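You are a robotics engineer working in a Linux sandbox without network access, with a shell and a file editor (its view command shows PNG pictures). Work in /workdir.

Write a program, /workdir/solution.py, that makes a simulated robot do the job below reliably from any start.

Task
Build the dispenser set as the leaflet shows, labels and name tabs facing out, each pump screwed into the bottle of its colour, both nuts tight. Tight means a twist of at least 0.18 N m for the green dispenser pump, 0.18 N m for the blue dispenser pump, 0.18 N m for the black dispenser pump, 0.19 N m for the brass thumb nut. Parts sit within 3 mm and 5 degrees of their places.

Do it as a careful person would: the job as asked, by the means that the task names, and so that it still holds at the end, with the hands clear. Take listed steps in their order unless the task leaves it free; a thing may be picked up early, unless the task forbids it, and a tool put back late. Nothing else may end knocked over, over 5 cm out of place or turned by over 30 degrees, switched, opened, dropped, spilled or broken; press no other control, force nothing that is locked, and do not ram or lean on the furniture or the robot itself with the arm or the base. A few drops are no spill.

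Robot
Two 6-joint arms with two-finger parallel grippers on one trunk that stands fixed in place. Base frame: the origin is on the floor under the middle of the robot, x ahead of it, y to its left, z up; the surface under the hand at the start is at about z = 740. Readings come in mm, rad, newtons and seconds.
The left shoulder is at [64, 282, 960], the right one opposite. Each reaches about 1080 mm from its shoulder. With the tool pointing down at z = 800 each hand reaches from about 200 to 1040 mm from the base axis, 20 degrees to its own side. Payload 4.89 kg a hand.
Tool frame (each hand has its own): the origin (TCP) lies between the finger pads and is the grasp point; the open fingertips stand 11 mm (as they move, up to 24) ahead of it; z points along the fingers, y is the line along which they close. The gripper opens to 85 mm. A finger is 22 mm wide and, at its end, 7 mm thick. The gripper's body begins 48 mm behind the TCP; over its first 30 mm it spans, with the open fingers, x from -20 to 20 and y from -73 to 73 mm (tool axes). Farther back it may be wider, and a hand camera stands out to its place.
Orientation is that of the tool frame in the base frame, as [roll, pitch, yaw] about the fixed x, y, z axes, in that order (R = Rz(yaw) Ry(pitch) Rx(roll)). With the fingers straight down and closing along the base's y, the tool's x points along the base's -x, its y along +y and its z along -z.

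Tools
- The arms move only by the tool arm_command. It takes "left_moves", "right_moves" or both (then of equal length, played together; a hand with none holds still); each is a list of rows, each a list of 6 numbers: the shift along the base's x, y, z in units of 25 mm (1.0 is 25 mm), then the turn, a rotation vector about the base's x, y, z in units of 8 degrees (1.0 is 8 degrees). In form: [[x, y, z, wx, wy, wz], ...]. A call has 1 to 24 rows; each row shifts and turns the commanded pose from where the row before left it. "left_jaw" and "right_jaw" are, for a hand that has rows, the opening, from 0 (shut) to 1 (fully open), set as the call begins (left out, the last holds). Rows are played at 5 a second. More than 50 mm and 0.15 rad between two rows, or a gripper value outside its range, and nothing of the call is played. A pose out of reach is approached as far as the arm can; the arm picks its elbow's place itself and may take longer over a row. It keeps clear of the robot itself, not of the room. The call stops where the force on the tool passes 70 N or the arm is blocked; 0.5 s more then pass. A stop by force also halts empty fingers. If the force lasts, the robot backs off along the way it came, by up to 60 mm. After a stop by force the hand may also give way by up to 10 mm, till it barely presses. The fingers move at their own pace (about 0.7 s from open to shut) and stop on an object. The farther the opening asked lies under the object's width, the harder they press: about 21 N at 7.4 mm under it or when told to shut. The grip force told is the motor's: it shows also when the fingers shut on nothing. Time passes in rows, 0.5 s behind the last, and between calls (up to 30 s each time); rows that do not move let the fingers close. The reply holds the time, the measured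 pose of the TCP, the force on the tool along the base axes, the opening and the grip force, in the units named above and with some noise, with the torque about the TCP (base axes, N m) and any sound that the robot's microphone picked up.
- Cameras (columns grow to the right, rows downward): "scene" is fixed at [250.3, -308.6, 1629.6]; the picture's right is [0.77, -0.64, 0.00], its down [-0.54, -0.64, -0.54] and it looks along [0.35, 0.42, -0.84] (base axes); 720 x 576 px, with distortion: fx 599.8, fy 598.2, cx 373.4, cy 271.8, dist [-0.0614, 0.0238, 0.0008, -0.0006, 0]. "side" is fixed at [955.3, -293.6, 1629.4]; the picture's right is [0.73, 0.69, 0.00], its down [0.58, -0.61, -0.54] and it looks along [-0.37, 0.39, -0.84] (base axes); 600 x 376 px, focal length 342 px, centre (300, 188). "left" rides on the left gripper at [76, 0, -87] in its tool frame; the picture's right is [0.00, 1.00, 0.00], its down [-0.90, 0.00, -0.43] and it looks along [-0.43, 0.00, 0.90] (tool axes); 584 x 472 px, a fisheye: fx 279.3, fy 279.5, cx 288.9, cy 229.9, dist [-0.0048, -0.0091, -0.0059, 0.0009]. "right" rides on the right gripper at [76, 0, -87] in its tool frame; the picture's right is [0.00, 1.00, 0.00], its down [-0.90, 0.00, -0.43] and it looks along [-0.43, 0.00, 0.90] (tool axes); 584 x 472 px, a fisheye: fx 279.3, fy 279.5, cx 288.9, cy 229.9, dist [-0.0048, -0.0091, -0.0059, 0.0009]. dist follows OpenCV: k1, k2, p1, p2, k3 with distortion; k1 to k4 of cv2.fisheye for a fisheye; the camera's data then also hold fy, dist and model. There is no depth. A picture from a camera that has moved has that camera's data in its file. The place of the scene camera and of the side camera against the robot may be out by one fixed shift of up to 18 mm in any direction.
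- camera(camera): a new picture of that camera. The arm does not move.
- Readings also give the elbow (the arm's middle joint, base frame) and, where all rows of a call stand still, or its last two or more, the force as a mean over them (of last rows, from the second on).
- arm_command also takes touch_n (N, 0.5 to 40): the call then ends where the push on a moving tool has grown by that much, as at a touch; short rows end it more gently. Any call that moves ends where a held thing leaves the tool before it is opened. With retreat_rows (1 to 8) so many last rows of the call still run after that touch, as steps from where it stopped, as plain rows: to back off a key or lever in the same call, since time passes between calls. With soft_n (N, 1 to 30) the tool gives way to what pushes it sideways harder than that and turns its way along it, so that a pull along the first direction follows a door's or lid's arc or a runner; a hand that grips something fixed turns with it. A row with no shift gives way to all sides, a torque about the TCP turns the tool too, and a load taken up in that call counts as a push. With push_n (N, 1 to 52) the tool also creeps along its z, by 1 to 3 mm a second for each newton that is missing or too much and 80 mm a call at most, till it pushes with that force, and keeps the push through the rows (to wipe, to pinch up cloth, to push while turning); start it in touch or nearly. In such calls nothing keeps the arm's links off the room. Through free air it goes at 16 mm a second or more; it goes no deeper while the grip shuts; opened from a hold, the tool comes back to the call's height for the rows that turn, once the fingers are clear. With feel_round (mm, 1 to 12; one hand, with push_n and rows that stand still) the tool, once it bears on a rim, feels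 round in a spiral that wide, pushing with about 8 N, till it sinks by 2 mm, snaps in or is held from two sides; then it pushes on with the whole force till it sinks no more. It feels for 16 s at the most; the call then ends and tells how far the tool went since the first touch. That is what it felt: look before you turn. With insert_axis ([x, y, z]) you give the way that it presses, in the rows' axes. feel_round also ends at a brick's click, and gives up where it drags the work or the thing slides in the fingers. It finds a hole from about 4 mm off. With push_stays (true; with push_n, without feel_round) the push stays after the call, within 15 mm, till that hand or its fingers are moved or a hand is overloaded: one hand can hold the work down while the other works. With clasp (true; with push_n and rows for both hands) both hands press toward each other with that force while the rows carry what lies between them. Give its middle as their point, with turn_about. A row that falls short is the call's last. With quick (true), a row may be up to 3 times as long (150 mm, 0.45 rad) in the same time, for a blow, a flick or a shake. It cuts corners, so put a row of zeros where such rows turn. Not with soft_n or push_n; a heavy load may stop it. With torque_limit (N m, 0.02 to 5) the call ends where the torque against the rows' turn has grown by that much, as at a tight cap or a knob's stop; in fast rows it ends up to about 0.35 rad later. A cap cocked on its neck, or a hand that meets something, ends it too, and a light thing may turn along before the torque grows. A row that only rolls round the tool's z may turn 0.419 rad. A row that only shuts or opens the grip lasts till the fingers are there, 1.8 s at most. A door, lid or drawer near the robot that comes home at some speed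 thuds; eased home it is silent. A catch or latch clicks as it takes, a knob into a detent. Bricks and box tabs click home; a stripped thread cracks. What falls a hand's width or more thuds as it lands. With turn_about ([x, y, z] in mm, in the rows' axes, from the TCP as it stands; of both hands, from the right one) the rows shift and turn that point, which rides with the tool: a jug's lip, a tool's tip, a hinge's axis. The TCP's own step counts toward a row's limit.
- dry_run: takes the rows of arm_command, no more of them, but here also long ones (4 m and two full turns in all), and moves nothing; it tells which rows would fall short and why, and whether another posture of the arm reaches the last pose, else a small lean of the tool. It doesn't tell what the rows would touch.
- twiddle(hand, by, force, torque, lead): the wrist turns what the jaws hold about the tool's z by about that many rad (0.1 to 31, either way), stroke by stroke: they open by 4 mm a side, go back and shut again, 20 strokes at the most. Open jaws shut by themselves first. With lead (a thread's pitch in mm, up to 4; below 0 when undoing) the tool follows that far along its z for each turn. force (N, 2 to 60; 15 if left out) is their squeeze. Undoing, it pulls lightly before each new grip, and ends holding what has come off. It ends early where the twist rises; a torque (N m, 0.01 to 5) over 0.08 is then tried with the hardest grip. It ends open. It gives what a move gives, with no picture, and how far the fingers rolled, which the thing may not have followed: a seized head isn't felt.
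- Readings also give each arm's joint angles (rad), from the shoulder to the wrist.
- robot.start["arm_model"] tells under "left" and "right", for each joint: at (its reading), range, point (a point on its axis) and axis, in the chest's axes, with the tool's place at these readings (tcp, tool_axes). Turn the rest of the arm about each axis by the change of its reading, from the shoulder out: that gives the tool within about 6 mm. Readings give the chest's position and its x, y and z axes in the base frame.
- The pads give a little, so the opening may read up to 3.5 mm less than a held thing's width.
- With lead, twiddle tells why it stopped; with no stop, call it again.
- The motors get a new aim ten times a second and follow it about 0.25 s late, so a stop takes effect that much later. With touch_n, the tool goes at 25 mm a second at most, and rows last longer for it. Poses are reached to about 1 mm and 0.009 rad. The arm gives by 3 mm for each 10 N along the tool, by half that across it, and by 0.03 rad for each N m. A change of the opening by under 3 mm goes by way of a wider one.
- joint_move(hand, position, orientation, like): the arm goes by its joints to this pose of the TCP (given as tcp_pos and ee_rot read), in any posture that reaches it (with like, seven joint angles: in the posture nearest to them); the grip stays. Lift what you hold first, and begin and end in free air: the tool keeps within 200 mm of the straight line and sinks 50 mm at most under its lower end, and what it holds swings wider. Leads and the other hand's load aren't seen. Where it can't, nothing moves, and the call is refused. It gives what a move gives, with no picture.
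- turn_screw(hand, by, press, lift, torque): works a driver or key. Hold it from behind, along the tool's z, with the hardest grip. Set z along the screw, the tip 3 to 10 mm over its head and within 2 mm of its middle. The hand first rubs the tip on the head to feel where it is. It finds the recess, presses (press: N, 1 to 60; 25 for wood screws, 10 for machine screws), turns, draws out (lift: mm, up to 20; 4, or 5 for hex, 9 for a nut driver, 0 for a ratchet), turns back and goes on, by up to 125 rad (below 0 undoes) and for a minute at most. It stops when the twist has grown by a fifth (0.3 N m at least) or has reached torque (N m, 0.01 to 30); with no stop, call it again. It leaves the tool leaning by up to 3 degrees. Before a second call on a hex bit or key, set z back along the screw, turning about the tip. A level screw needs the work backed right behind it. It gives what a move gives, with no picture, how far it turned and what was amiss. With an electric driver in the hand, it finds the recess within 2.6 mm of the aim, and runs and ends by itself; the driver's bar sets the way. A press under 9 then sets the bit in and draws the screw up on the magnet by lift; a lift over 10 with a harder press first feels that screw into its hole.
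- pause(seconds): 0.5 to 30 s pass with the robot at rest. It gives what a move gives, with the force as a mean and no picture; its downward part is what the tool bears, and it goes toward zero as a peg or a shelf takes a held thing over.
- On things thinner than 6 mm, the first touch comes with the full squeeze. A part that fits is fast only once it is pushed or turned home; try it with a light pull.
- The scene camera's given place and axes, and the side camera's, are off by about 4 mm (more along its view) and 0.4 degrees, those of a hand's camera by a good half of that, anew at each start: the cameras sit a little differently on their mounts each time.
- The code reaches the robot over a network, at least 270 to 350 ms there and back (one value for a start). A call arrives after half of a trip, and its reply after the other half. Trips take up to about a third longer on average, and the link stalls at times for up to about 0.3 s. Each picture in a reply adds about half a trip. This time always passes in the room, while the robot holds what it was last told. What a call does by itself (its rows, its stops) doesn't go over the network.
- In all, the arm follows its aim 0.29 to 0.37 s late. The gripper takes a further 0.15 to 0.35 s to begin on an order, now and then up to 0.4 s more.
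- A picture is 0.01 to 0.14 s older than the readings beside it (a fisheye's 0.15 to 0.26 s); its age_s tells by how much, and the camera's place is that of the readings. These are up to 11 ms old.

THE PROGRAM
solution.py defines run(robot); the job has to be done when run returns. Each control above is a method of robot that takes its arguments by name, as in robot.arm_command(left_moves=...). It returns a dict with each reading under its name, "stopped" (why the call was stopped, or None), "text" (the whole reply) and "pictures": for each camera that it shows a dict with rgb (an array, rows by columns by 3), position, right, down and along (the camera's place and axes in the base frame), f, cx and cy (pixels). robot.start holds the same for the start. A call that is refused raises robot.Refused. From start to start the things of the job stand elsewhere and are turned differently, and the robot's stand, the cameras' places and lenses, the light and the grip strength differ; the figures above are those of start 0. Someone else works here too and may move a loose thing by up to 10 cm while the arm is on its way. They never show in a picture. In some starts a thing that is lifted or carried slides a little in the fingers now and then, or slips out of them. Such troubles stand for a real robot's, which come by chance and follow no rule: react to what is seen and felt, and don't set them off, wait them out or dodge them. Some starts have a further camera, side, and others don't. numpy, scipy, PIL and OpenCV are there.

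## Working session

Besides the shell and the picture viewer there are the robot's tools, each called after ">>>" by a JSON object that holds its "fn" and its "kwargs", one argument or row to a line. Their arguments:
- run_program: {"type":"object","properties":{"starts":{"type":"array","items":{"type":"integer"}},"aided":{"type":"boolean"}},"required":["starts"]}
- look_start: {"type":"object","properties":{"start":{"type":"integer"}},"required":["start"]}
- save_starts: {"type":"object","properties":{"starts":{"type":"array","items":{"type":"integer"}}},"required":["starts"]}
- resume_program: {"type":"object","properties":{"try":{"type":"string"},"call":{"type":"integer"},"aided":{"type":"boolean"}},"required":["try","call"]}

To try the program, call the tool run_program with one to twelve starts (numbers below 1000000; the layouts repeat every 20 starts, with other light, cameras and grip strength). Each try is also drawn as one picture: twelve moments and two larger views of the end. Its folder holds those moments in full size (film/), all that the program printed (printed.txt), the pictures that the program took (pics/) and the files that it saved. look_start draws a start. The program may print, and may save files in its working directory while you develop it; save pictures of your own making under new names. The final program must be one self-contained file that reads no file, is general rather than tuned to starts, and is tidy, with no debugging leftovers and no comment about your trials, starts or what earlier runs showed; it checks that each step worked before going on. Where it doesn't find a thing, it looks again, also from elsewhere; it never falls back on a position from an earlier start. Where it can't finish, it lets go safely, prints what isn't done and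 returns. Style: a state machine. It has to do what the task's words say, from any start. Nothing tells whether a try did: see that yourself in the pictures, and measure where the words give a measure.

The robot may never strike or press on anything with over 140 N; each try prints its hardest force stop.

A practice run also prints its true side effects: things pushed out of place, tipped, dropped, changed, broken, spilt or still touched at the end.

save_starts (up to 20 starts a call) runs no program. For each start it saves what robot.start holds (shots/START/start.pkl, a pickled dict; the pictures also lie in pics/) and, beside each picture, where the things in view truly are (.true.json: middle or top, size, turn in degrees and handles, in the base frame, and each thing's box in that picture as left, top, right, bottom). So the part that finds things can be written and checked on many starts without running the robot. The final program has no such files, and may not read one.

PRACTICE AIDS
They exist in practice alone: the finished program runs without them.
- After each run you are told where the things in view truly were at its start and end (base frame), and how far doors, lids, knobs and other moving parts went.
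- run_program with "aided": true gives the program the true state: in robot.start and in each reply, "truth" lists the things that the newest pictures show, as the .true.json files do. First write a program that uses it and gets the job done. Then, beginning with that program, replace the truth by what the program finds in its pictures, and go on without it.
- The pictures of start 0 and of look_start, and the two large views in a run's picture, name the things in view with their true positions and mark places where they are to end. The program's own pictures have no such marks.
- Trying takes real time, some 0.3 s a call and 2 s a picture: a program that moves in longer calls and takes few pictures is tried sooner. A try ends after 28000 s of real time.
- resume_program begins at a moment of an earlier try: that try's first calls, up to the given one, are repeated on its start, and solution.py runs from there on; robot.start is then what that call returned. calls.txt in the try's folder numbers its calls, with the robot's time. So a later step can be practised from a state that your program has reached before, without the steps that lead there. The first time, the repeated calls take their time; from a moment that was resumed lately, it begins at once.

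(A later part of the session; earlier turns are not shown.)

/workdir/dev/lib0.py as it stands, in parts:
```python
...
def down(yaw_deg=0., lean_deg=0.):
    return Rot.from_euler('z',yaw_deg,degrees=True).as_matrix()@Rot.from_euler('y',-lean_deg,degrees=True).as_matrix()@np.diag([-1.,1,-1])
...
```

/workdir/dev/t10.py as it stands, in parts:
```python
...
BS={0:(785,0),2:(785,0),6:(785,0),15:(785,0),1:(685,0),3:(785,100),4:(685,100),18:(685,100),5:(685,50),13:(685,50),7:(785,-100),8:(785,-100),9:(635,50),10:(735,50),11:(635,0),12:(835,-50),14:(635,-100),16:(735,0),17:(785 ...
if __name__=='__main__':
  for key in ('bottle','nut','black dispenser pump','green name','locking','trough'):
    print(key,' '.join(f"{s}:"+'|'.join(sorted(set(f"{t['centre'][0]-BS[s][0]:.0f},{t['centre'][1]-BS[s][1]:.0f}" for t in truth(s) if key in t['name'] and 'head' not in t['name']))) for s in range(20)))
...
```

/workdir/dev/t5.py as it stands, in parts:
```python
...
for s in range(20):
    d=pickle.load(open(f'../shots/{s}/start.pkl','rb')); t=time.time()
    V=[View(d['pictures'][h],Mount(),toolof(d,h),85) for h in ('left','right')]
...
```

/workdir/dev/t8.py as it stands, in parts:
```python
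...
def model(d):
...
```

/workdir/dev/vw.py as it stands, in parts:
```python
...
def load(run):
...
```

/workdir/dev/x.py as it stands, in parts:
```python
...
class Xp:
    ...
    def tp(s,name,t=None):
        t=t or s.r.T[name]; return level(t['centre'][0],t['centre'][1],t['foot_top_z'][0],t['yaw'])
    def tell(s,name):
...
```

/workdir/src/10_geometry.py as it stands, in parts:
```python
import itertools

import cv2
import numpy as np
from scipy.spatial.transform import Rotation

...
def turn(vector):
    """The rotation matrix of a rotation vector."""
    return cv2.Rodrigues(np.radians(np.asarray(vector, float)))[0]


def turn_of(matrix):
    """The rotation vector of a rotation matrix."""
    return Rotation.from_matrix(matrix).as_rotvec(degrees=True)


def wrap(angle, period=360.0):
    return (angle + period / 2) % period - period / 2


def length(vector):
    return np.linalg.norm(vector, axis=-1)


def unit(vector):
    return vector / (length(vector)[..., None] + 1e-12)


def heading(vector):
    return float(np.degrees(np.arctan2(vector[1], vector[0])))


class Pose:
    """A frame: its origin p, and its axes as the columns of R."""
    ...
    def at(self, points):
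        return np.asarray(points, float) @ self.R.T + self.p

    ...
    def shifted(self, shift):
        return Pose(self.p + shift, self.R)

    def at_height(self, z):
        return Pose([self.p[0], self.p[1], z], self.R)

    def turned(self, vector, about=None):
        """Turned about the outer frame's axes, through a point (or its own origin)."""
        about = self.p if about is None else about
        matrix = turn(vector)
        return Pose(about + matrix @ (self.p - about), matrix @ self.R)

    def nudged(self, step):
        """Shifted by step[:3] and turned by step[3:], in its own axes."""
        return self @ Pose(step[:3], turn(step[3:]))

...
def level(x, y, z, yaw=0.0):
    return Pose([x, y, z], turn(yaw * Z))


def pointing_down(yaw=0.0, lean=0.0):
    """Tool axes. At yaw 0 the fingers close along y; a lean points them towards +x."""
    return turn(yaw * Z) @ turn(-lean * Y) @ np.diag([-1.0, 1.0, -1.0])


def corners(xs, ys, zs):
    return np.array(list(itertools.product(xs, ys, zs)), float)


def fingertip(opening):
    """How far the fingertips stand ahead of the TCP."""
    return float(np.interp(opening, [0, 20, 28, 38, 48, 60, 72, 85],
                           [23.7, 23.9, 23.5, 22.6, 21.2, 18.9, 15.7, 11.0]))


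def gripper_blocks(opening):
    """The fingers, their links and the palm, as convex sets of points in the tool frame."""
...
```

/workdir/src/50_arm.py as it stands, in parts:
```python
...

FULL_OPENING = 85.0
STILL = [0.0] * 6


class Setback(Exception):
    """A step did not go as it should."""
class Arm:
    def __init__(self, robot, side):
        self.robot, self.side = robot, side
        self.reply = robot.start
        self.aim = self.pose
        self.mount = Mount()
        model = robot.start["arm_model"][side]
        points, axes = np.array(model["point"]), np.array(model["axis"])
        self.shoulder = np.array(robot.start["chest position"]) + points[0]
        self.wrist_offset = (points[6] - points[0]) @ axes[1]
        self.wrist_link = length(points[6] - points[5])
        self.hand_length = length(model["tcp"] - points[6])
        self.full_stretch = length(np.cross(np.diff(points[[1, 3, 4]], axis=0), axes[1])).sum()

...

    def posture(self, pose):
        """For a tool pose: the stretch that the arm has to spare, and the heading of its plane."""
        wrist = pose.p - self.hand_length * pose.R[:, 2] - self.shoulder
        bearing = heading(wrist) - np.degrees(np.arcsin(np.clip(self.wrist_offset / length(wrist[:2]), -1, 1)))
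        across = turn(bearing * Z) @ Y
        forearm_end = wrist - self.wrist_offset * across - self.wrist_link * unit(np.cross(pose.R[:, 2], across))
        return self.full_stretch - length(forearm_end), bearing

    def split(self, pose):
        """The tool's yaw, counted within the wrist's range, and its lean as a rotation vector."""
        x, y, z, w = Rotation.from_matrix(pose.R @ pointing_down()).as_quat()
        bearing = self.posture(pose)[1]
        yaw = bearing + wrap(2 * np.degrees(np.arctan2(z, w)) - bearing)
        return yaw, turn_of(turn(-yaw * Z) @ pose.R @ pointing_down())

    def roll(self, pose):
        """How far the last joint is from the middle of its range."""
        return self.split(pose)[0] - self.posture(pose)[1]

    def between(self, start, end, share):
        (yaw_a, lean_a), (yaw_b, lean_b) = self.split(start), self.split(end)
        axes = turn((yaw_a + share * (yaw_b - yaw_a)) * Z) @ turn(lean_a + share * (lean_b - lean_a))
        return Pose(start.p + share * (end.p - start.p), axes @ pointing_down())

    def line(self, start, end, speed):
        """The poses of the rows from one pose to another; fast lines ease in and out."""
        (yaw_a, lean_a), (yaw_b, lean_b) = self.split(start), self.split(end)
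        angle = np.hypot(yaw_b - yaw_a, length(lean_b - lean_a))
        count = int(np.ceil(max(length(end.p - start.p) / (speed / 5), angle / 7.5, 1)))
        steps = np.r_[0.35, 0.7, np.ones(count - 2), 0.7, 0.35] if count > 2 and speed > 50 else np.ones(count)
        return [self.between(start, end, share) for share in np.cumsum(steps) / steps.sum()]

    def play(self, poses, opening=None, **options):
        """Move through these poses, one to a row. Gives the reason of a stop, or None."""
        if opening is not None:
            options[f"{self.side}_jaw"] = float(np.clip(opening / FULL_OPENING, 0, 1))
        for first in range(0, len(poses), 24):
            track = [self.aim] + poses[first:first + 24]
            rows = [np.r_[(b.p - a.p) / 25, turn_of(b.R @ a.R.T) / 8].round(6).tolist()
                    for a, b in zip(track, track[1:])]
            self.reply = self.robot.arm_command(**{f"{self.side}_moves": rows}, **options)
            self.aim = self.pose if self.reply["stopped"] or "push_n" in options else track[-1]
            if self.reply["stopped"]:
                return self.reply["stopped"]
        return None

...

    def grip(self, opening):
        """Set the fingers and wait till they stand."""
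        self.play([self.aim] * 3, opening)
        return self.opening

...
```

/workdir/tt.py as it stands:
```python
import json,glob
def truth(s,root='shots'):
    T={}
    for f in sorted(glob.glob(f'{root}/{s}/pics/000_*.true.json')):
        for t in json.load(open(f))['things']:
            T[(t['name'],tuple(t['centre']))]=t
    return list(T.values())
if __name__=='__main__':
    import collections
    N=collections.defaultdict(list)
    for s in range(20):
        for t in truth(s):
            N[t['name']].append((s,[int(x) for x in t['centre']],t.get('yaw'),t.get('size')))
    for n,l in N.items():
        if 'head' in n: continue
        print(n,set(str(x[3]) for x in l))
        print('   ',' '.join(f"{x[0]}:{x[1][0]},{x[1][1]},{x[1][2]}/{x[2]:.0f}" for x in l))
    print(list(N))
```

View /workdir/v/a.png

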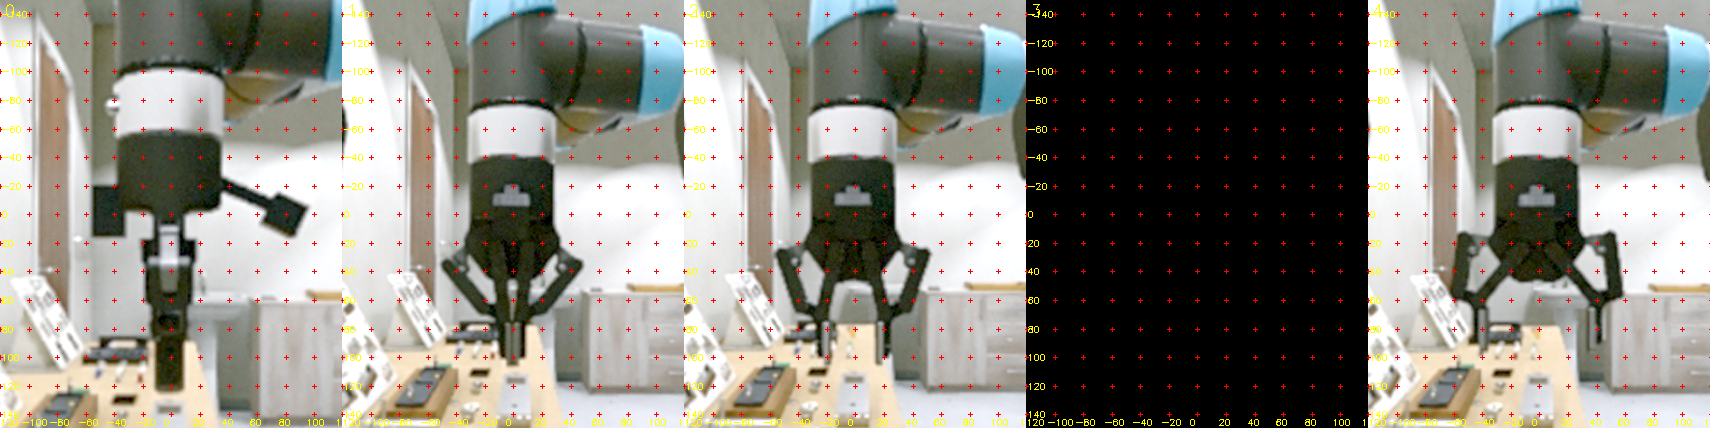

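```bash
cd /workdir && python3 - <<'E'
import re
g=open('src/10_geometry.py').read()
g=g.replace("import itertools\n\nimport cv2\nimport numpy as np\n","import enum\nimport functools\nimport itertools\nfrom collections import namedtuple\n\nimport cv2\nimport numpy as np\nfrom scipy.spatial import ConvexHull\n")
g=g.replace('''def fingertip(opening):''','''def disc(centre, radius, step):
    """The points of a level grid around a centre, the nearest first."""
    ticks = np.arange(-(radius // step), radius // step + 1) * step
    shifts = corners(ticks, ticks, [0])
    shifts = shifts[np.argsort(length(shifts), kind="stable")]
    return centre + shifts[length(shifts) <= radius]


def skin(block, spacing):
    """Points all over the convex hull of a set of points."""
    hull = ConvexHull(block)
    points = [block[hull.vertices]]
    for a, b, c in block[hull.simplices]:
        count = int(length(np.array([a - b, b - c, c - a])).max() / spacing * 2) + 1
        u, v = np.triu_indices(count + 1)
        points.append((np.outer(u, a) + np.outer(v - u, b) + np.outer(count - v, c)) / count)
    points = np.vstack(points)
    return points[np.unique(np.rint(points / spacing), axis=0, return_index=True)[1]]


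def balls(points, radius):
    """Rows of x, y, z and radius."""
    return np.c_[points, np.full(len(points), float(radius))]


class Solid:
    """A box whose upright edges are rounded. A single number for an axis is a half size."""

    def __init__(self, xs, ys, zs, radius=0.0, frame=Pose()):
        self.bounds = np.array([(-span, span) if np.isscalar(span) else span for span in (xs, ys, zs)], float)
        self.radius, self.frame = radius, frame
        self.middle = frame.at(self.bounds.mean(1))
        self.half = np.ptp(self.bounds, axis=1) / 2

    def moved(self, pose):
        return Solid(*self.bounds, self.radius, pose @ self.frame)

    def distance(self, points):
        over = abs((points - self.middle) @ self.frame.R) - self.half
        flat, up = over[..., :2] + self.radius, over[..., 2]
        side = length(np.maximum(flat, 0)) + np.minimum(flat.max(-1), 0) - self.radius
        return np.hypot(np.maximum(side, 0), np.maximum(up, 0)) + np.minimum(np.maximum(side, up), 0)

    def block(self):
        """The solid as a convex set of points."""
        core = corners(*np.outer(self.half - [self.radius, self.radius, 0], (-1, 1)))
        ring = np.array([turn(angle * Z) @ X for angle in range(0, 360, 30)]) * self.radius
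        points = np.unique((core[:, None] + ring).reshape(-1, 3).round(6), axis=0)
        return self.middle + points @ self.frame.R.T


# --------------------------------------------------------------------------
# The hand's shape, in the tool frame
# --------------------------------------------------------------------------

FULL_OPENING = 85.0
CAMERA = np.array([76.0, 0.0, -87.0])


def fingertip(opening):''')
g+='''@functools.cache
def hand_balls(opening):
    """Balls that cover the hand, with some room to spare."""
    blocks = gripper_blocks(opening) + [corners((-54, -30), (-22, 22), (-85, -121)),
                                        corners((64, 97), (-16, 16), (-84, -115)),
                                        corners((35, 66), (-16, 16), (-105, -126)),
                                        corners((-20, 20), (-45, 45), (-85, -102)),
                                        Solid(38, 38, (-205, -102), 38).block()]
    return np.vstack([balls(skin(block, 5), 1.5) for block in blocks[:4]]
                     + [balls(skin(block, 9), 4) for block in blocks[4:]])


def viewpoint(target, distance, bearing, slant):
    """The tool pose whose camera looks at a target along a bearing, slant degrees off the vertical."""
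    axes = pointing_down(bearing, slant - 15)
    return Pose(target - distance * pointing_down(bearing, slant)[:, 2] - axes @ CAMERA, axes)


'''
open('src/10_geometry.py','w').write(g)

a=open('src/50_arm.py').read()
a=a.replace("FULL_OPENING = 85.0\nSTILL = [0.0] * 6\n","ROLL_LIMIT = 170.0\n\nPosture = namedtuple(\"Posture\", \"spare bearing roll joints\")\n")
a=a.replace("length(points[6] - points[5])","abs((points[6] - points[5]) @ axes[5])").replace('length(model["tcp"] - points[6])','abs((model["tcp"] - points[5]) @ axes[6])')
i=a.index("    def posture"); j=a.index("    def between")
a=a[:i]+'''    def posture(self, pose):
        """For a tool pose: the stretch to spare, the heading of the arm's plane, how far the last
        joint is from the middle of its range, and the joints' places from the shoulder out."""
        pointing = pose.R[:, 2]
        wrist = pose.p - self.hand_length * pointing - self.shoulder
        bearing = heading(wrist) - np.degrees(np.arcsin(np.clip(self.wrist_offset / length(wrist[:2]), -1, 1)))
        across = turn(bearing * Z) @ Y
        link = unit(np.cross(pointing, across))
        bend = wrist - self.wrist_link * link
        forearm_end = bend - self.wrist_offset * across
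        stretch = length(forearm_end)
        rise = np.sqrt(max(self.full_stretch ** 2 - stretch ** 2, 0)) / 2
        elbow = 0.53 * forearm_end + rise * np.cross(forearm_end / stretch, across)
        roll = heading([-pose.R[:, 0] @ link, -pose.R[:, 1] @ link])
        joints = self.shoulder + np.array([np.zeros(3), elbow, forearm_end, bend, wrist])
        return Posture(self.full_stretch - stretch, bearing, roll, joints)

    def reaches(self, pose):
        posture = self.posture(pose)
        return (posture.spare > 12 and abs(posture.roll) <= ROLL_LIMIT
                and length((posture.joints[-1] - self.shoulder)[:2]) > 230)

    def limbs(self, pose):
        """Balls that cover the arm down to the wrist."""
        joints = self.posture(pose).joints
        return balls(np.vstack([np.linspace(a, b, count) for a, b, count in zip(joints, joints[1:], (8, 8, 4, 3))]), 72)

    def split(self, pose):
        """The tool's yaw, counted within the wrist's range, and its lean as a rotation vector."""
        _, _, z, w = Rotation.from_matrix(pose.R @ pointing_down()).as_quat()
        posture = self.posture(pose)
        near = posture.bearing + posture.roll
        yaw = near + wrap(2 * np.degrees(np.arctan2(z, w)) - near)
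        return yaw, turn_of(turn(-yaw * Z) @ pose.R @ pointing_down())

'''+a[j:]
i=a.index("    def between"); j=a.index("    def play")
a=a[:i]+'''    def line(self, start, end, speed):
        """The poses of the rows from one pose to another; fast lines ease in and out."""
        (yaw_a, lean_a), (yaw_b, lean_b) = self.split(start), self.split(end)
        angle = np.hypot(yaw_b - yaw_a, length(lean_b - lean_a))
        count = int(np.ceil(max(length(end.p - start.p) / (speed / 5), angle / 7.5, 1)))
        steps = np.r_[0.35, 0.7, np.ones(count - 2), 0.7, 0.35] if count > 2 and speed > 50 else np.ones(count)
        return [Pose(start.p + share * (end.p - start.p),
                     turn((yaw_a + share * (yaw_b - yaw_a)) * Z) @ turn(lean_a + share * (lean_b - lean_a))
                     @ pointing_down()) for share in np.cumsum(steps) / steps.sum()]

'''+a[j:]
a=a.replace('''    def grip(self, opening):''','''    def roll(self, angle, step=23.5, pitch=0.0, **options):
        """Turn the upright tool about its axis, following a thread. Gives the reason of a stop, or None."""
        count = int(np.ceil(abs(angle) / step))
        return self.play([self.aim.nudged([0, 0, -pitch * part / 360, 0, 0, -part])
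                          for part in np.linspace(0, angle, count + 1)[1:]], **options)

    def grip(self, opening):''')
open('src/50_arm.py','w').write(a)
E
cat > src/40_parts.py <<'E'
# --------------------------------------------------------------------------
# The parts
# --------------------------------------------------------------------------

# pose: the tool in the part's frame; opening: of the fingers on their way there.
Grasp = namedtuple("Grasp", "pose width opening cost")


def pinch(point, depth, yaw, lean, width, opening, cost=0.0):
    """A grasp at a point of the part, with the fingertips going past it by a depth."""
    pose = Pose(point, pointing_down(yaw, lean)).nudged([0, 0, depth - fingertip(width), 0, 0, 0])
    return Grasp(pose, width, opening, cost)


class Part:
    """What is known of one part. The subclasses describe each kind:

    solids   its shape
    stand    the shape of what it is stored in, with the part at the first of its rests
    rests    the ways it can rest, as poses over the table
    grasps   the ways to hold it
    yaws     the turns of its goal at which it may be put in
    entry    how far over its goal it is clear of the set
    sunk     how far over its goal it may be let go of
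    guides   the points of it that have to find their way in
    """

    stand = ()
    yaws = (0,)
    guides = ((0, 0, 0),)
    pitch = None

    def __init__(self, name, colour, goal):
        self.name, self.colour, self.goal = name, colour, goal
        self.pose = None
        self.stored_at = None
        self.seated = False
        self.finished = False
        self.turned = 0.0
        self.setbacks = 0
        self.balls = balls(np.vstack([skin(solid.block(), 8) for solid in self.solids]), 0)

    def top(self, pose):
        return pose.at(self.balls[:, :3])[:, 2].max()


class Bottle(Part):
    solids = (Solid(24.5, 19, (0, 106), 16), Solid(13, 13, (106, 128), 13))
    rests = (Pose(),)
    grasps = [pinch([0, 0, 82 + abs(lean) / 6], 8, yaw, lean, 38, opening, abs(lean) + (58 - opening))
              for yaw in (0, 180) for lean in range(-48, 49, 12) for opening in (58, 48)]
    entry, sunk = 31.0, 3.0


class Bar(Part):
    solids = (Solid(143, 24, (0, 4)),)
    stand = (Solid((-107, -95), 32, (-14, 0)), Solid((95, 107), 32, (-14, 0)), Solid(100, 5, (-14, -10)))
    rests = (level(0, 0, 14), Pose())
    grasps = [pinch([0, 0, 2], depth, yaw, lean, 48, 64, abs(lean) + 9 - depth)
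              for yaw in (0, 180) for lean in (-15, 0, 15) for depth in (9, 0.4)]
    yaws = (0, 180)
    entry, sunk = 23.0, 2.5
    guides = ((POST_Y, 0, 0), (-POST_Y, 0, 0))


class Nut(Part):
    solids = (Solid(13.5, 13.5, (0, 14), 13.5),)
    rests = (Pose(),)
    grasps = [pinch([0, 0, 7], depth, yaw, lean, 27, opening, abs(lean) + (43 - opening))
              for yaw in range(0, 360, 10) for lean, depth in ((0, 4), (-15, 2.5), (15, 2.5), (-28, 0), (28, 0))
              for opening in (43, 35)]
    yaws = range(0, 360, 30)
    entry, sunk = 16.0, 9.0
    pitch, thread = 1.0, 2160.0
    turning = pinch([0, 0, 7], 3.5, 0, 0, 27, 37)


class Pump(Part):
    """Its frame lies under the collar, with x along the nozzle."""

    solids = (Solid(14, 14, (0, 17), 14), Solid(8, 8, (17, 33), 8), Solid(10, 10, (33, 48), 10),
              Solid((0, 32), 5, (38, 48), 4), Solid(2.5, 2.5, (-108, 0), 2.5))
    stand = (Solid(36, 29, (-115, 0)), Solid(36, 45, (-115, -111)))
    stand = tuple(solid.moved(level(0, 0, 0, 90)) for solid in stand)
    rests = (level(0, 0, 115),)
    grasps = [pinch([0, 0, 9], 3.5, yaw, lean, 28, 41, abs(lean))
              for yaw in (0, 180) for lean in (0, -12, 12, -22, 22)]
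    yaws = (174,)
    entry, sunk = 131.0, 7.5
    pitch, thread = 3.0, 530.0
    turning = pinch([0, 0, 9], 3.5, 0, 0, 28, 39)


class Trough(Part):
    solids = (Solid(110, 18, (0, 2.5)), Solid((-110, -107), 18, (0, 16)), Solid((107, 110), 18, (0, 16)),
              Solid(110, (-18, -15), (0, 16)), Solid(110, (15, 18), (0, 16)))
    rests = (Pose(),)
    grasps = [pinch([x, 0, 9], 0.7, yaw, lean, 3, 20, abs(lean - 18))
              for x in (-108.6, 108.6) for yaw in (90, 270) for lean in (18,)]
    yaws = (0, 180)
    entry, sunk = 13.0, 2.5
    guides = ((110, 0, 0), (-110, 0, 0))


class Tab(Part):
    solids = (Solid(27, 2.5, (0, 28)),)
    stand = (Solid(36, 20, (-5, 9)),)
    rests = (level(0, 0, 5), Pose())
    grasps = [pinch([0, 0, 20], depth, 90, lean, 54, 68, abs(lean - 15)) for lean, depth in ((15, 6), (30, 4), (0, 8))]
    entry, sunk = 14.0, 3.0


def leaflet_parts(base):
    """All parts with their goals, in the order of the leaflet. Labels are on the parts' -y side."""
    def goal(x, y, z):
        return base @ level(x, y, z, -90)

    row = (("black", -POCKET_PITCH), ("blue", 0), ("green", POCKET_PITCH))
    return ([Bottle(f"{colour} bottle", colour, goal(0, y, 6)) for colour, y in row]
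            + [Bar("locking bar", "steel", goal(0, 0, 114))]
            + [Nut(f"{side} nut", "brass", goal(0, y, 118)) for side, y in (("left", POST_Y), ("right", -POST_Y))]
            + [Pump(f"{colour} pump", colour, goal(0, y, 120)) for colour, y in row]
            + [Trough("drip trough", "black", goal(TROUGH_X, 0, 26))]
            + [Tab(f"{colour} name tab", colour, goal(SLOT_X, y, 22)) for colour, y in row])


E
cat > src/60_bench.py <<'E'
# --------------------------------------------------------------------------
# The bench: what stands where, and how a hand gets past it
# --------------------------------------------------------------------------

Transfer = namedtuple("Transfer", "arm grasp target")

FIXTURES = (Solid(2000, 2000, (-100, 0)),
            Solid((300, 500), 2000, 2000),
            Solid((-92, 32), 146, (0, BASE_TOP)),
            Solid(6, 6, (0, 114), 6, level(0, POST_Y, 0)), Solid(3, 3, (0, 130), 3, level(0, POST_Y, 0)),
            Solid(6, 6, (0, 114), 6, level(0, -POST_Y, 0)), Solid(3, 3, (0, 130), 3, level(0, -POST_Y, 0)),
            Solid((-4, 150), 230, (0, 320), 0, Pose([70, 0, 0], turn(30 * Y))))


class Bench:
    def __init__(self, base, arms):
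        self.base, self.arms = base, arms
        self.table = base.p[2]
        self.parts = leaflet_parts(base)
        self.fixtures = [solid.moved(base) for solid in FIXTURES]

    def solids(self, without=None):
        """All that is known to be in the way, but for one part."""
        solids = list(self.fixtures)
        for part in self.parts:
            if part.stored_at:
                solids += [solid.moved(part.stored_at) for solid in part.stand]
            if part.pose and part is not without:
                solids += [solid.moved(part.pose) for solid in part.solids]
        return solids

    def room(self, arm, tool, hand, solids, enough=30.0):
        """How far an arm, with these balls for its hand, keeps off the solids and the other arm."""
        other = self.arms[arm is self.arms[0]]
        limbs = arm.limbs(tool)
        points = tool.at(hand[:, :3])
        span = length(hand[:, :3]).max() + enough
        gaps = [enough]
        for solid in solids:
            if solid.distance(tool.p) < span:
                gaps.append((solid.distance(points) - hand[:, 3]).min())
            gaps.append((solid.distance(limbs[8:, :3]) - limbs[8:, 3]).min())
        own = np.vstack([limbs, balls(points[::10], 15)])
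        foreign = np.vstack([other.limbs(other.aim), balls([other.aim.at(-80 * Z)], 125)])
        gaps.append((length(own[:, None, :3] - foreign[:, :3]) - own[:, 3:] - foreign[:, 3]).min())
        return min(gaps)

    def can_descend(self, arm, tool, opening, rise, solids):
        """Whether the hand can come straight down to a pose from that far above it."""
        poses = [tool.shifted(z * Z) for z in np.linspace(0, rise, int(rise / 15) + 2)]
        return (arm.reaches(poses[0]) and arm.reaches(poses[-1])
                and all(self.room(arm, pose, hand_balls(opening), solids, 1.0) >= 0 for pose in poses))

    def route(self, arm, target, hand, solids, lowest=0.0):
        """Poses to move through: up, across at the least height that is clear, and down."""
        start = arm.aim
        first = max(start.p[2], target.p[2], self.table + lowest)
        for wanted in (14.0, 7.0, 2.0):
            for height in np.arange(first, max(first, self.table + 340) + 1, 20):
                up, over = start.at_height(height), target.at_height(height)
                for back in (0, 70):
                    track = [up, up.shifted(-back * X), over.shifted(-back * X), over] if back else [up, over]
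                    poses = (pose for a, b in zip(track, track[1:]) for pose in arm.line(a, b, 75))
                    if all(arm.reaches(pose) and self.room(arm, pose, hand, solids, wanted) >= min(
                            wanted, 0.3 * length(pose.p - up.p), 0.3 * length(pose.p - over.p)) for pose in poses):
                        return track + [target]
        raise Setback(f"the {arm.side} hand has no clear way")

    def transfer(self, part, pose, targets, entry):
        """The easiest way to take a part from a pose to one of the targets, or None."""
        solids = self.solids(without=part)
        with_part = solids + [solid.moved(pose) for solid in part.solids]
        choices = []
        for arm, grasp in itertools.product(self.arms, part.grasps):
            source = pose @ grasp.pose
            if source.R[2, 2] > -0.45 or not arm.reaches(source):
                continue
            first = arm.posture(source)
            for target in targets:
                tool = target @ grasp.pose
                second = arm.posture(tool)
                strain = max(60 - min(first.spare, second.spare), 0)
                cost = grasp.cost + 0.2 * strain + 0.02 * abs(first.roll - second.roll) + 0.01 * abs(second.roll)
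                if tool.R[2, 2] < -0.45:
                    choices.append((cost, Transfer(arm, grasp, target)))
        takes = {}
        for _, (arm, grasp, target) in sorted(choices, key=lambda choice: choice[0]):
            if (arm, grasp) not in takes:
                takes[arm, grasp] = self.can_descend(arm, pose @ grasp.pose, grasp.opening, 125, with_part)
            if takes[arm, grasp] and self.can_descend(arm, target @ grasp.pose, grasp.width + 12, entry + 15, solids):
                return Transfer(arm, grasp, target)
        return None


E
cat > dev/plan20.py <<'E'
from t10 import *
NM={'body wash bottle':'green bottle','conditioner bottle':'blue bottle','lotion bottle':'black bottle'}
def myname(n): return NM.get(n,n.replace('dispenser ',''))
def tpose(t):
    z=t['foot_top_z'][0]+(108 if 'pump' in t['name'] else 0); return level(t['centre'][0],t['centre'][1],z,t['yaw'])
if __name__=='__main__':
  for s in (range(20) if len(sys.argv)<2 else map(int,sys.argv[1:])):
    st=pickle.load(open(f'shots/{s}/start.pkl','rb'))
    class R: start=st
    A=[Arm(R,h) for h in('left','right')]
    for a,sg in zip(A,(1,-1)): a.aim=Pose([380,600*sg,1080],pointing_down())
    B=Bench(level(*BS[s],740),A); T=truth(s); nuts=[t for t in T if 'nut' in t['name']]; nuts.sort(key=lambda t:np.hypot(t['centre'][0]-60,t['centre'][1]-420))
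    for p in B.parts:
        t=nuts.pop(0) if isinstance(p,Nut) else [t for t in T if myname(t['name'])==p.name][0]
        p.pose=p.stored_at=tpose(t)
    out=[];t0=time.time()
    for p in B.parts:
        tr=B.transfer(p,p.pose,[p.goal.turned(y*Z) for y in p.yaws],p.entry)
        out.append(p.name.split()[-1][:3]+':'+('----' if not tr else f"{tr.arm.side[0].upper()}{tr.grasp.cost:.0f}"))
        p.pose=p.goal
    print(s,*out,round(time.time()-t0,1))
E
python3 dev/t10.py | tail -14 | head -13; python3 dev/plan20.py
```

```text
[[ 60.  420.    0. ]
 [ 34.8 284.3   0. ]
 [ 34.8 284.3   0. ]
 [142.3 397.6 416.4]
 [511.9 328.9 305.5]
 [488.7 204.  305.5]
 [587.1 185.8 205.5]] [[ 0.    0.   -1.  ]
 [ 0.18  0.98  0.  ]
 [ 0.    0.    0.  ]
 [ 0.18  0.98  0.  ]
 [-0.18 -0.98  0.  ]
 [ 0.98 -0.18 -0.  ]
 [ 0.    0.    1.  ]]
0 bot:L0 bot:L0 bot:L0 bar:L0 nut:L0 nut:---- pum:R0 pum:R0 pum:R12 tro:---- tab:L0 tab:---- tab:---- 7.5
1 bot:L0 bot:L0 bot:L0 bar:R0 nut:L0 nut:L0 pum:R0 pum:R0 pum:R0 tro:---- tab:R0 tab:---- tab:---- 3.8
2 bot:L0 bot:L0 bot:L0 bar:R0 nut:L0 nut:R0 pum:R0 pum:R0 pum:R12 tro:---- tab:L0 tab:---- tab:---- 3.2
3 bot:L0 bot:L0 bot:L0 bar:L0 nut:L0 nut:R0 pum:R12 pum:L0 pum:---- tro:---- tab:L0 tab:---- tab:---- 4.3
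4 bot:L0 bot:L0 bot:L0 bar:R0 nut:L0 nut:R0 pum:R0 pum:R0 pum:L0 tro:---- tab:R0 tab:---- tab:---- 3.8
5 bot:L0 bot:L0 bot:L0 bar:L0 nut:L0 nut:R0 pum:R0 pum:R0 pum:R0 tro:---- tab:R0 tab:---- tab:---- 5.9
6 bot:L0 bot:L0 bot:L0 bar:R0 nut:L0 nut:R0 pum:R0 pum:R0 pum:R12 tro:---- tab:R0 tab:---- tab:---- 5.8
7 bot:---- bot:R0 bot:L0 bar:R0 nut:R0 nut:R0 pum:R0 pum:R0 pum:R0 tro:---- tab:L0 tab:---- tab:---- 4.3
8 bot:R0 bot:L0 bot:L0 bar:R0 nut:L0 nut:R0 pum:R0 pum:R0 pum:R0 tro:---- tab:R0 tab:---- tab:---- 3.5
9 bot:L0 bot:L0 bot:L0 bar:R0 nut:L0 nut:L0 pum:R0 pum:R0 pum:R0 tro:---- tab:L0 tab:---- tab:---- 6.0
10 bot:L0 bot:L0 bot:L0 bar:R0 nut:L0 nut:R0 pum:R0 pum:R0 pum:R12 tro:---- tab:R0 tab:---- tab:---- 5.7
11 bot:R0 bot:L0 bot:R0 bar:R0 nut:L0 nut:L0 pum:R0 pum:R0 pum:R0 tro:---- tab:L0 tab:---- tab:---- 5.4
12 bot:R12 bot:L12 bot:L0 bar:R0 nut:L0 nut:R15 pum:R0 pum:R12 pum:R22 tro:---- tab:R0 tab:---- tab:---- 7.0
13 bot:L0 bot:L0 bot:L0 bar:L0 nut:L0 nut:L0 pum:R0 pum:R0 pum:R0 tro:---- tab:R0 tab:---- tab:---- 5.7
14 bot:L0 bot:L0 bot:L0 bar:R0 nut:R0 nut:R0 pum:R0 pum:R0 pum:R0 tro:---- tab:L0 tab:---- tab:---- 4.8
15 bot:L0 bot:L0 bot:L0 bar:L0 nut:L0 nut:R0 pum:R0 pum:R0 pum:R12 tro:---- tab:R0 tab:---- tab:---- 5.1
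16 bot:L0 bot:L0 bot:L0 bar:R0 nut:L0 nut:R0 pum:R0 pum:R0 pum:R0 tro:---- tab:R0 tab:---- tab:---- 5.5
17 bot:L0 bot:L0 bot:L0 bar:L0 nut:L0 nut:R0 pum:R0 pum:R12 pum:R22 tro:---- tab:L0 tab:---- tab:---- 5.8
18 bot:L0 bot:L0 bot:L0 bar:L0 nut:L0 nut:R0 pum:R0 pum:R0 pum:R12 tro:---- tab:L0 tab:---- tab:---- 5.8
19 bot:L0 bot:L0 bot:L0 bar:L0 nut:R0 nut:R0 pum:R0 pum:R0 pum:R0 tro:---- tab:L0 tab:---- tab:---- 6.1Traceback (most recent call last):
  File "/workdir/dev/t10.py", line 16, in <module>
    print(h,np.round(A[h].posture(p),1),round(A[h].roll(p)),np.degrees(q).round(0),round(817.2-np.sqrt(425**2+392.2**2+2*425*392.2*np.cos(q[3]))))
            ~~~~~~~~^^^^^^^^^^^^^^^^^^^
    return _wrapfunc(a, 'round', decimals=decimals, out=out)
    return _wrapit(obj, method, *args, **kwds)
    conv = _array_converter(obj)
ValueError: setting an array element with a sequence. The requested array has an inhomogeneous shape after 1 dimensions. The detected shape was (4,) + inhomogeneous part.
```

```bash
cd /workdir && sed -i 's/np.round(A\[h\].posture(p),1),round(A\[h\].roll(p))/np.round(A[h].posture(p)[:3]),A[h].posture(p).joints[1].round(),r[h+"_elbow"]/' dev/t10.py && python3 dev/t10.py | tail -14 | head -13 | uniq; cat > dev/t12.py <<'E'
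from plan20 import *
def setup(s,upto):
    st=pickle.load(open(f'shots/{s}/start.pkl','rb'))
    class R: start=st
    A=[Arm(R,h) for h in('left','right')]
    for a,sg in zip(A,(1,-1)): a.aim=Pose([380,600*sg,1080],pointing_down())
    B=Bench(level(*BS[s],740),A); T=truth(s); nuts=[t for t in T if 'nut' in t['name']]; nuts.sort(key=lambda t:np.hypot(t['centre'][0]-60,t['centre'][1]-420))
    for i,p in enumerate(B.parts):
        t=nuts.pop(0) if isinstance(p,Nut) else [t for t in T if myname(t['name'])==p.name][0]
        p.pose=p.stored_at=tpose(t)
        if i<upto: p.pose=p.goal
    return A,B
def worst(B,tool,op,solids,rise):
    h=hand_balls(op); o=[]
    for z in np.linspace(0,rise,8):
        for s in solids:
            d=s.distance(tool.shifted(z*Z).at(h[:,:3]))-h[:,3]; o.append((round(d.min(),1),round(z),str(h[d.argmin(),:3].round()),str((s.middle-B.base.p).round())))
    return min(o)
if __name__=='__main__':
    A,B=setup(0,5);p=B.parts[5]
    o=sorted(((worst(B,p.pose@g.pose,g.opening,B.solids(),125),round(wrap((p.pose@g.pose).yaw+180)),g.cost) for g in p.grasps),reverse=True)
    for x in o[:5]: print(x)
    A,B=setup(0,9);p=B.parts[9]
    for g in p.grasps: print(worst(B,p.pose@g.pose,g.opening,B.solids(),125),worst(B,p.goal@g.pose,g.width+12,B.solids(p),28))
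E
python3 dev/t12.py
```

```text
right [203.   1. -91.] [ 257. -416. 1334.] [260.3, -409.4, 1335.4] [  1.  28.   0.  83. 111.  90.  91.] 203
right [226.   1. -91.] [ 281. -416. 1319.] [288.2, -405.8, 1319.6] [  1.  32.   0.  87. 120.  90.  91.] 226
right [ 59.  16. 134.] [ 354. -335. 1262.] [348.7, -334.4, 1261.3] [  16.   45.    0.   44.   89.   90. -134.] 59
left [315. -13. -28.] [ 267.  372. 1320.] [278.2, 362.8, 1320.4] [ 13.  32.   0. 104. 175.  65. -28.] 315
right [ 87.  16. 104.] [ 358. -334. 1256.] [352.4, -327.1, 1251.5] [  16.   46.    0.   54.  100.   90. -104.] 87
right [156.  -7.  98.] [ 309. -450. 1303.] [310.4, -444.1, 1300.9] [ -7.  36.   0.  72. 106.  68. -98.] 156
right [176.  -7.  98.] [ 329. -452. 1286.] [330.1, -447.0, 1285.1] [ -7.  40.   0.  77. 114.  68. -98.] 176
right [102.  25.   5.] [ 322. -299. 1275.] [316.8, -294.1, 1273.4] [ 25.  42.   0.  58. 122.  88.  -5.] 102
right [121.  25.   5.] [ 334. -293. 1261.] [331.1, -288.1, 1260.3] [ 25.  45.   0.  63. 130.  88.  -5.] 121
left [399. -21.  19.] [ 224.  356. 1336.] [238.7, 341.3, 1338.0] [ 21.  27.   0. 119. 163.  96.  19.] 399
((np.float64(-3.2), 54, '[ 10. -55. -31.]', '[  0.   0. 116.]'), 157, 28)
((np.float64(-3.9), 0, '[ 64. -16. -84.]', '[   0. -128.   57.]'), -133, 8)
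((np.float64(-4.0), 54, '[-14.  51. -30.]', '[  0.   0. 116.]'), -23, 36)
((np.float64(-4.0), 0, '[-14.  67. -77.]', '[   9. -272.   58.]'), -133, 0)
((np.float64(-4.2), 54, '[-12.  55. -31.]', '[  0.   0. 116.]'), -23, 28)
(np.float64(-0.4), 0, '[ 11. -13.  12.]', '[-274.    9.    8.]') (np.float64(-2.7), 0, '[ 11. -15.  24.]', '[-30.   0.  16.]')
(np.float64(-0.4), 0, '[11. 13. 12.]', '[-242.   11.    8.]') (np.float64(-16.2), 0, '[ 19.  33. -49.]', '[ 0. 72. 59.]')
(np.float64(-0.4), 0, '[11. 13. 12.]', '[-274.    9.    8.]') (np.float64(-2.7), 0, '[ 11. -15.  24.]', '[-30.   0.  16.]')
(np.float64(-0.4), 0, '[ 11. -13.  12.]', '[-242.   11.    8.]') (np.float64(-16.2), 0, '[ 19. -33. -49.]', '[  0. -72.  59.]')
```

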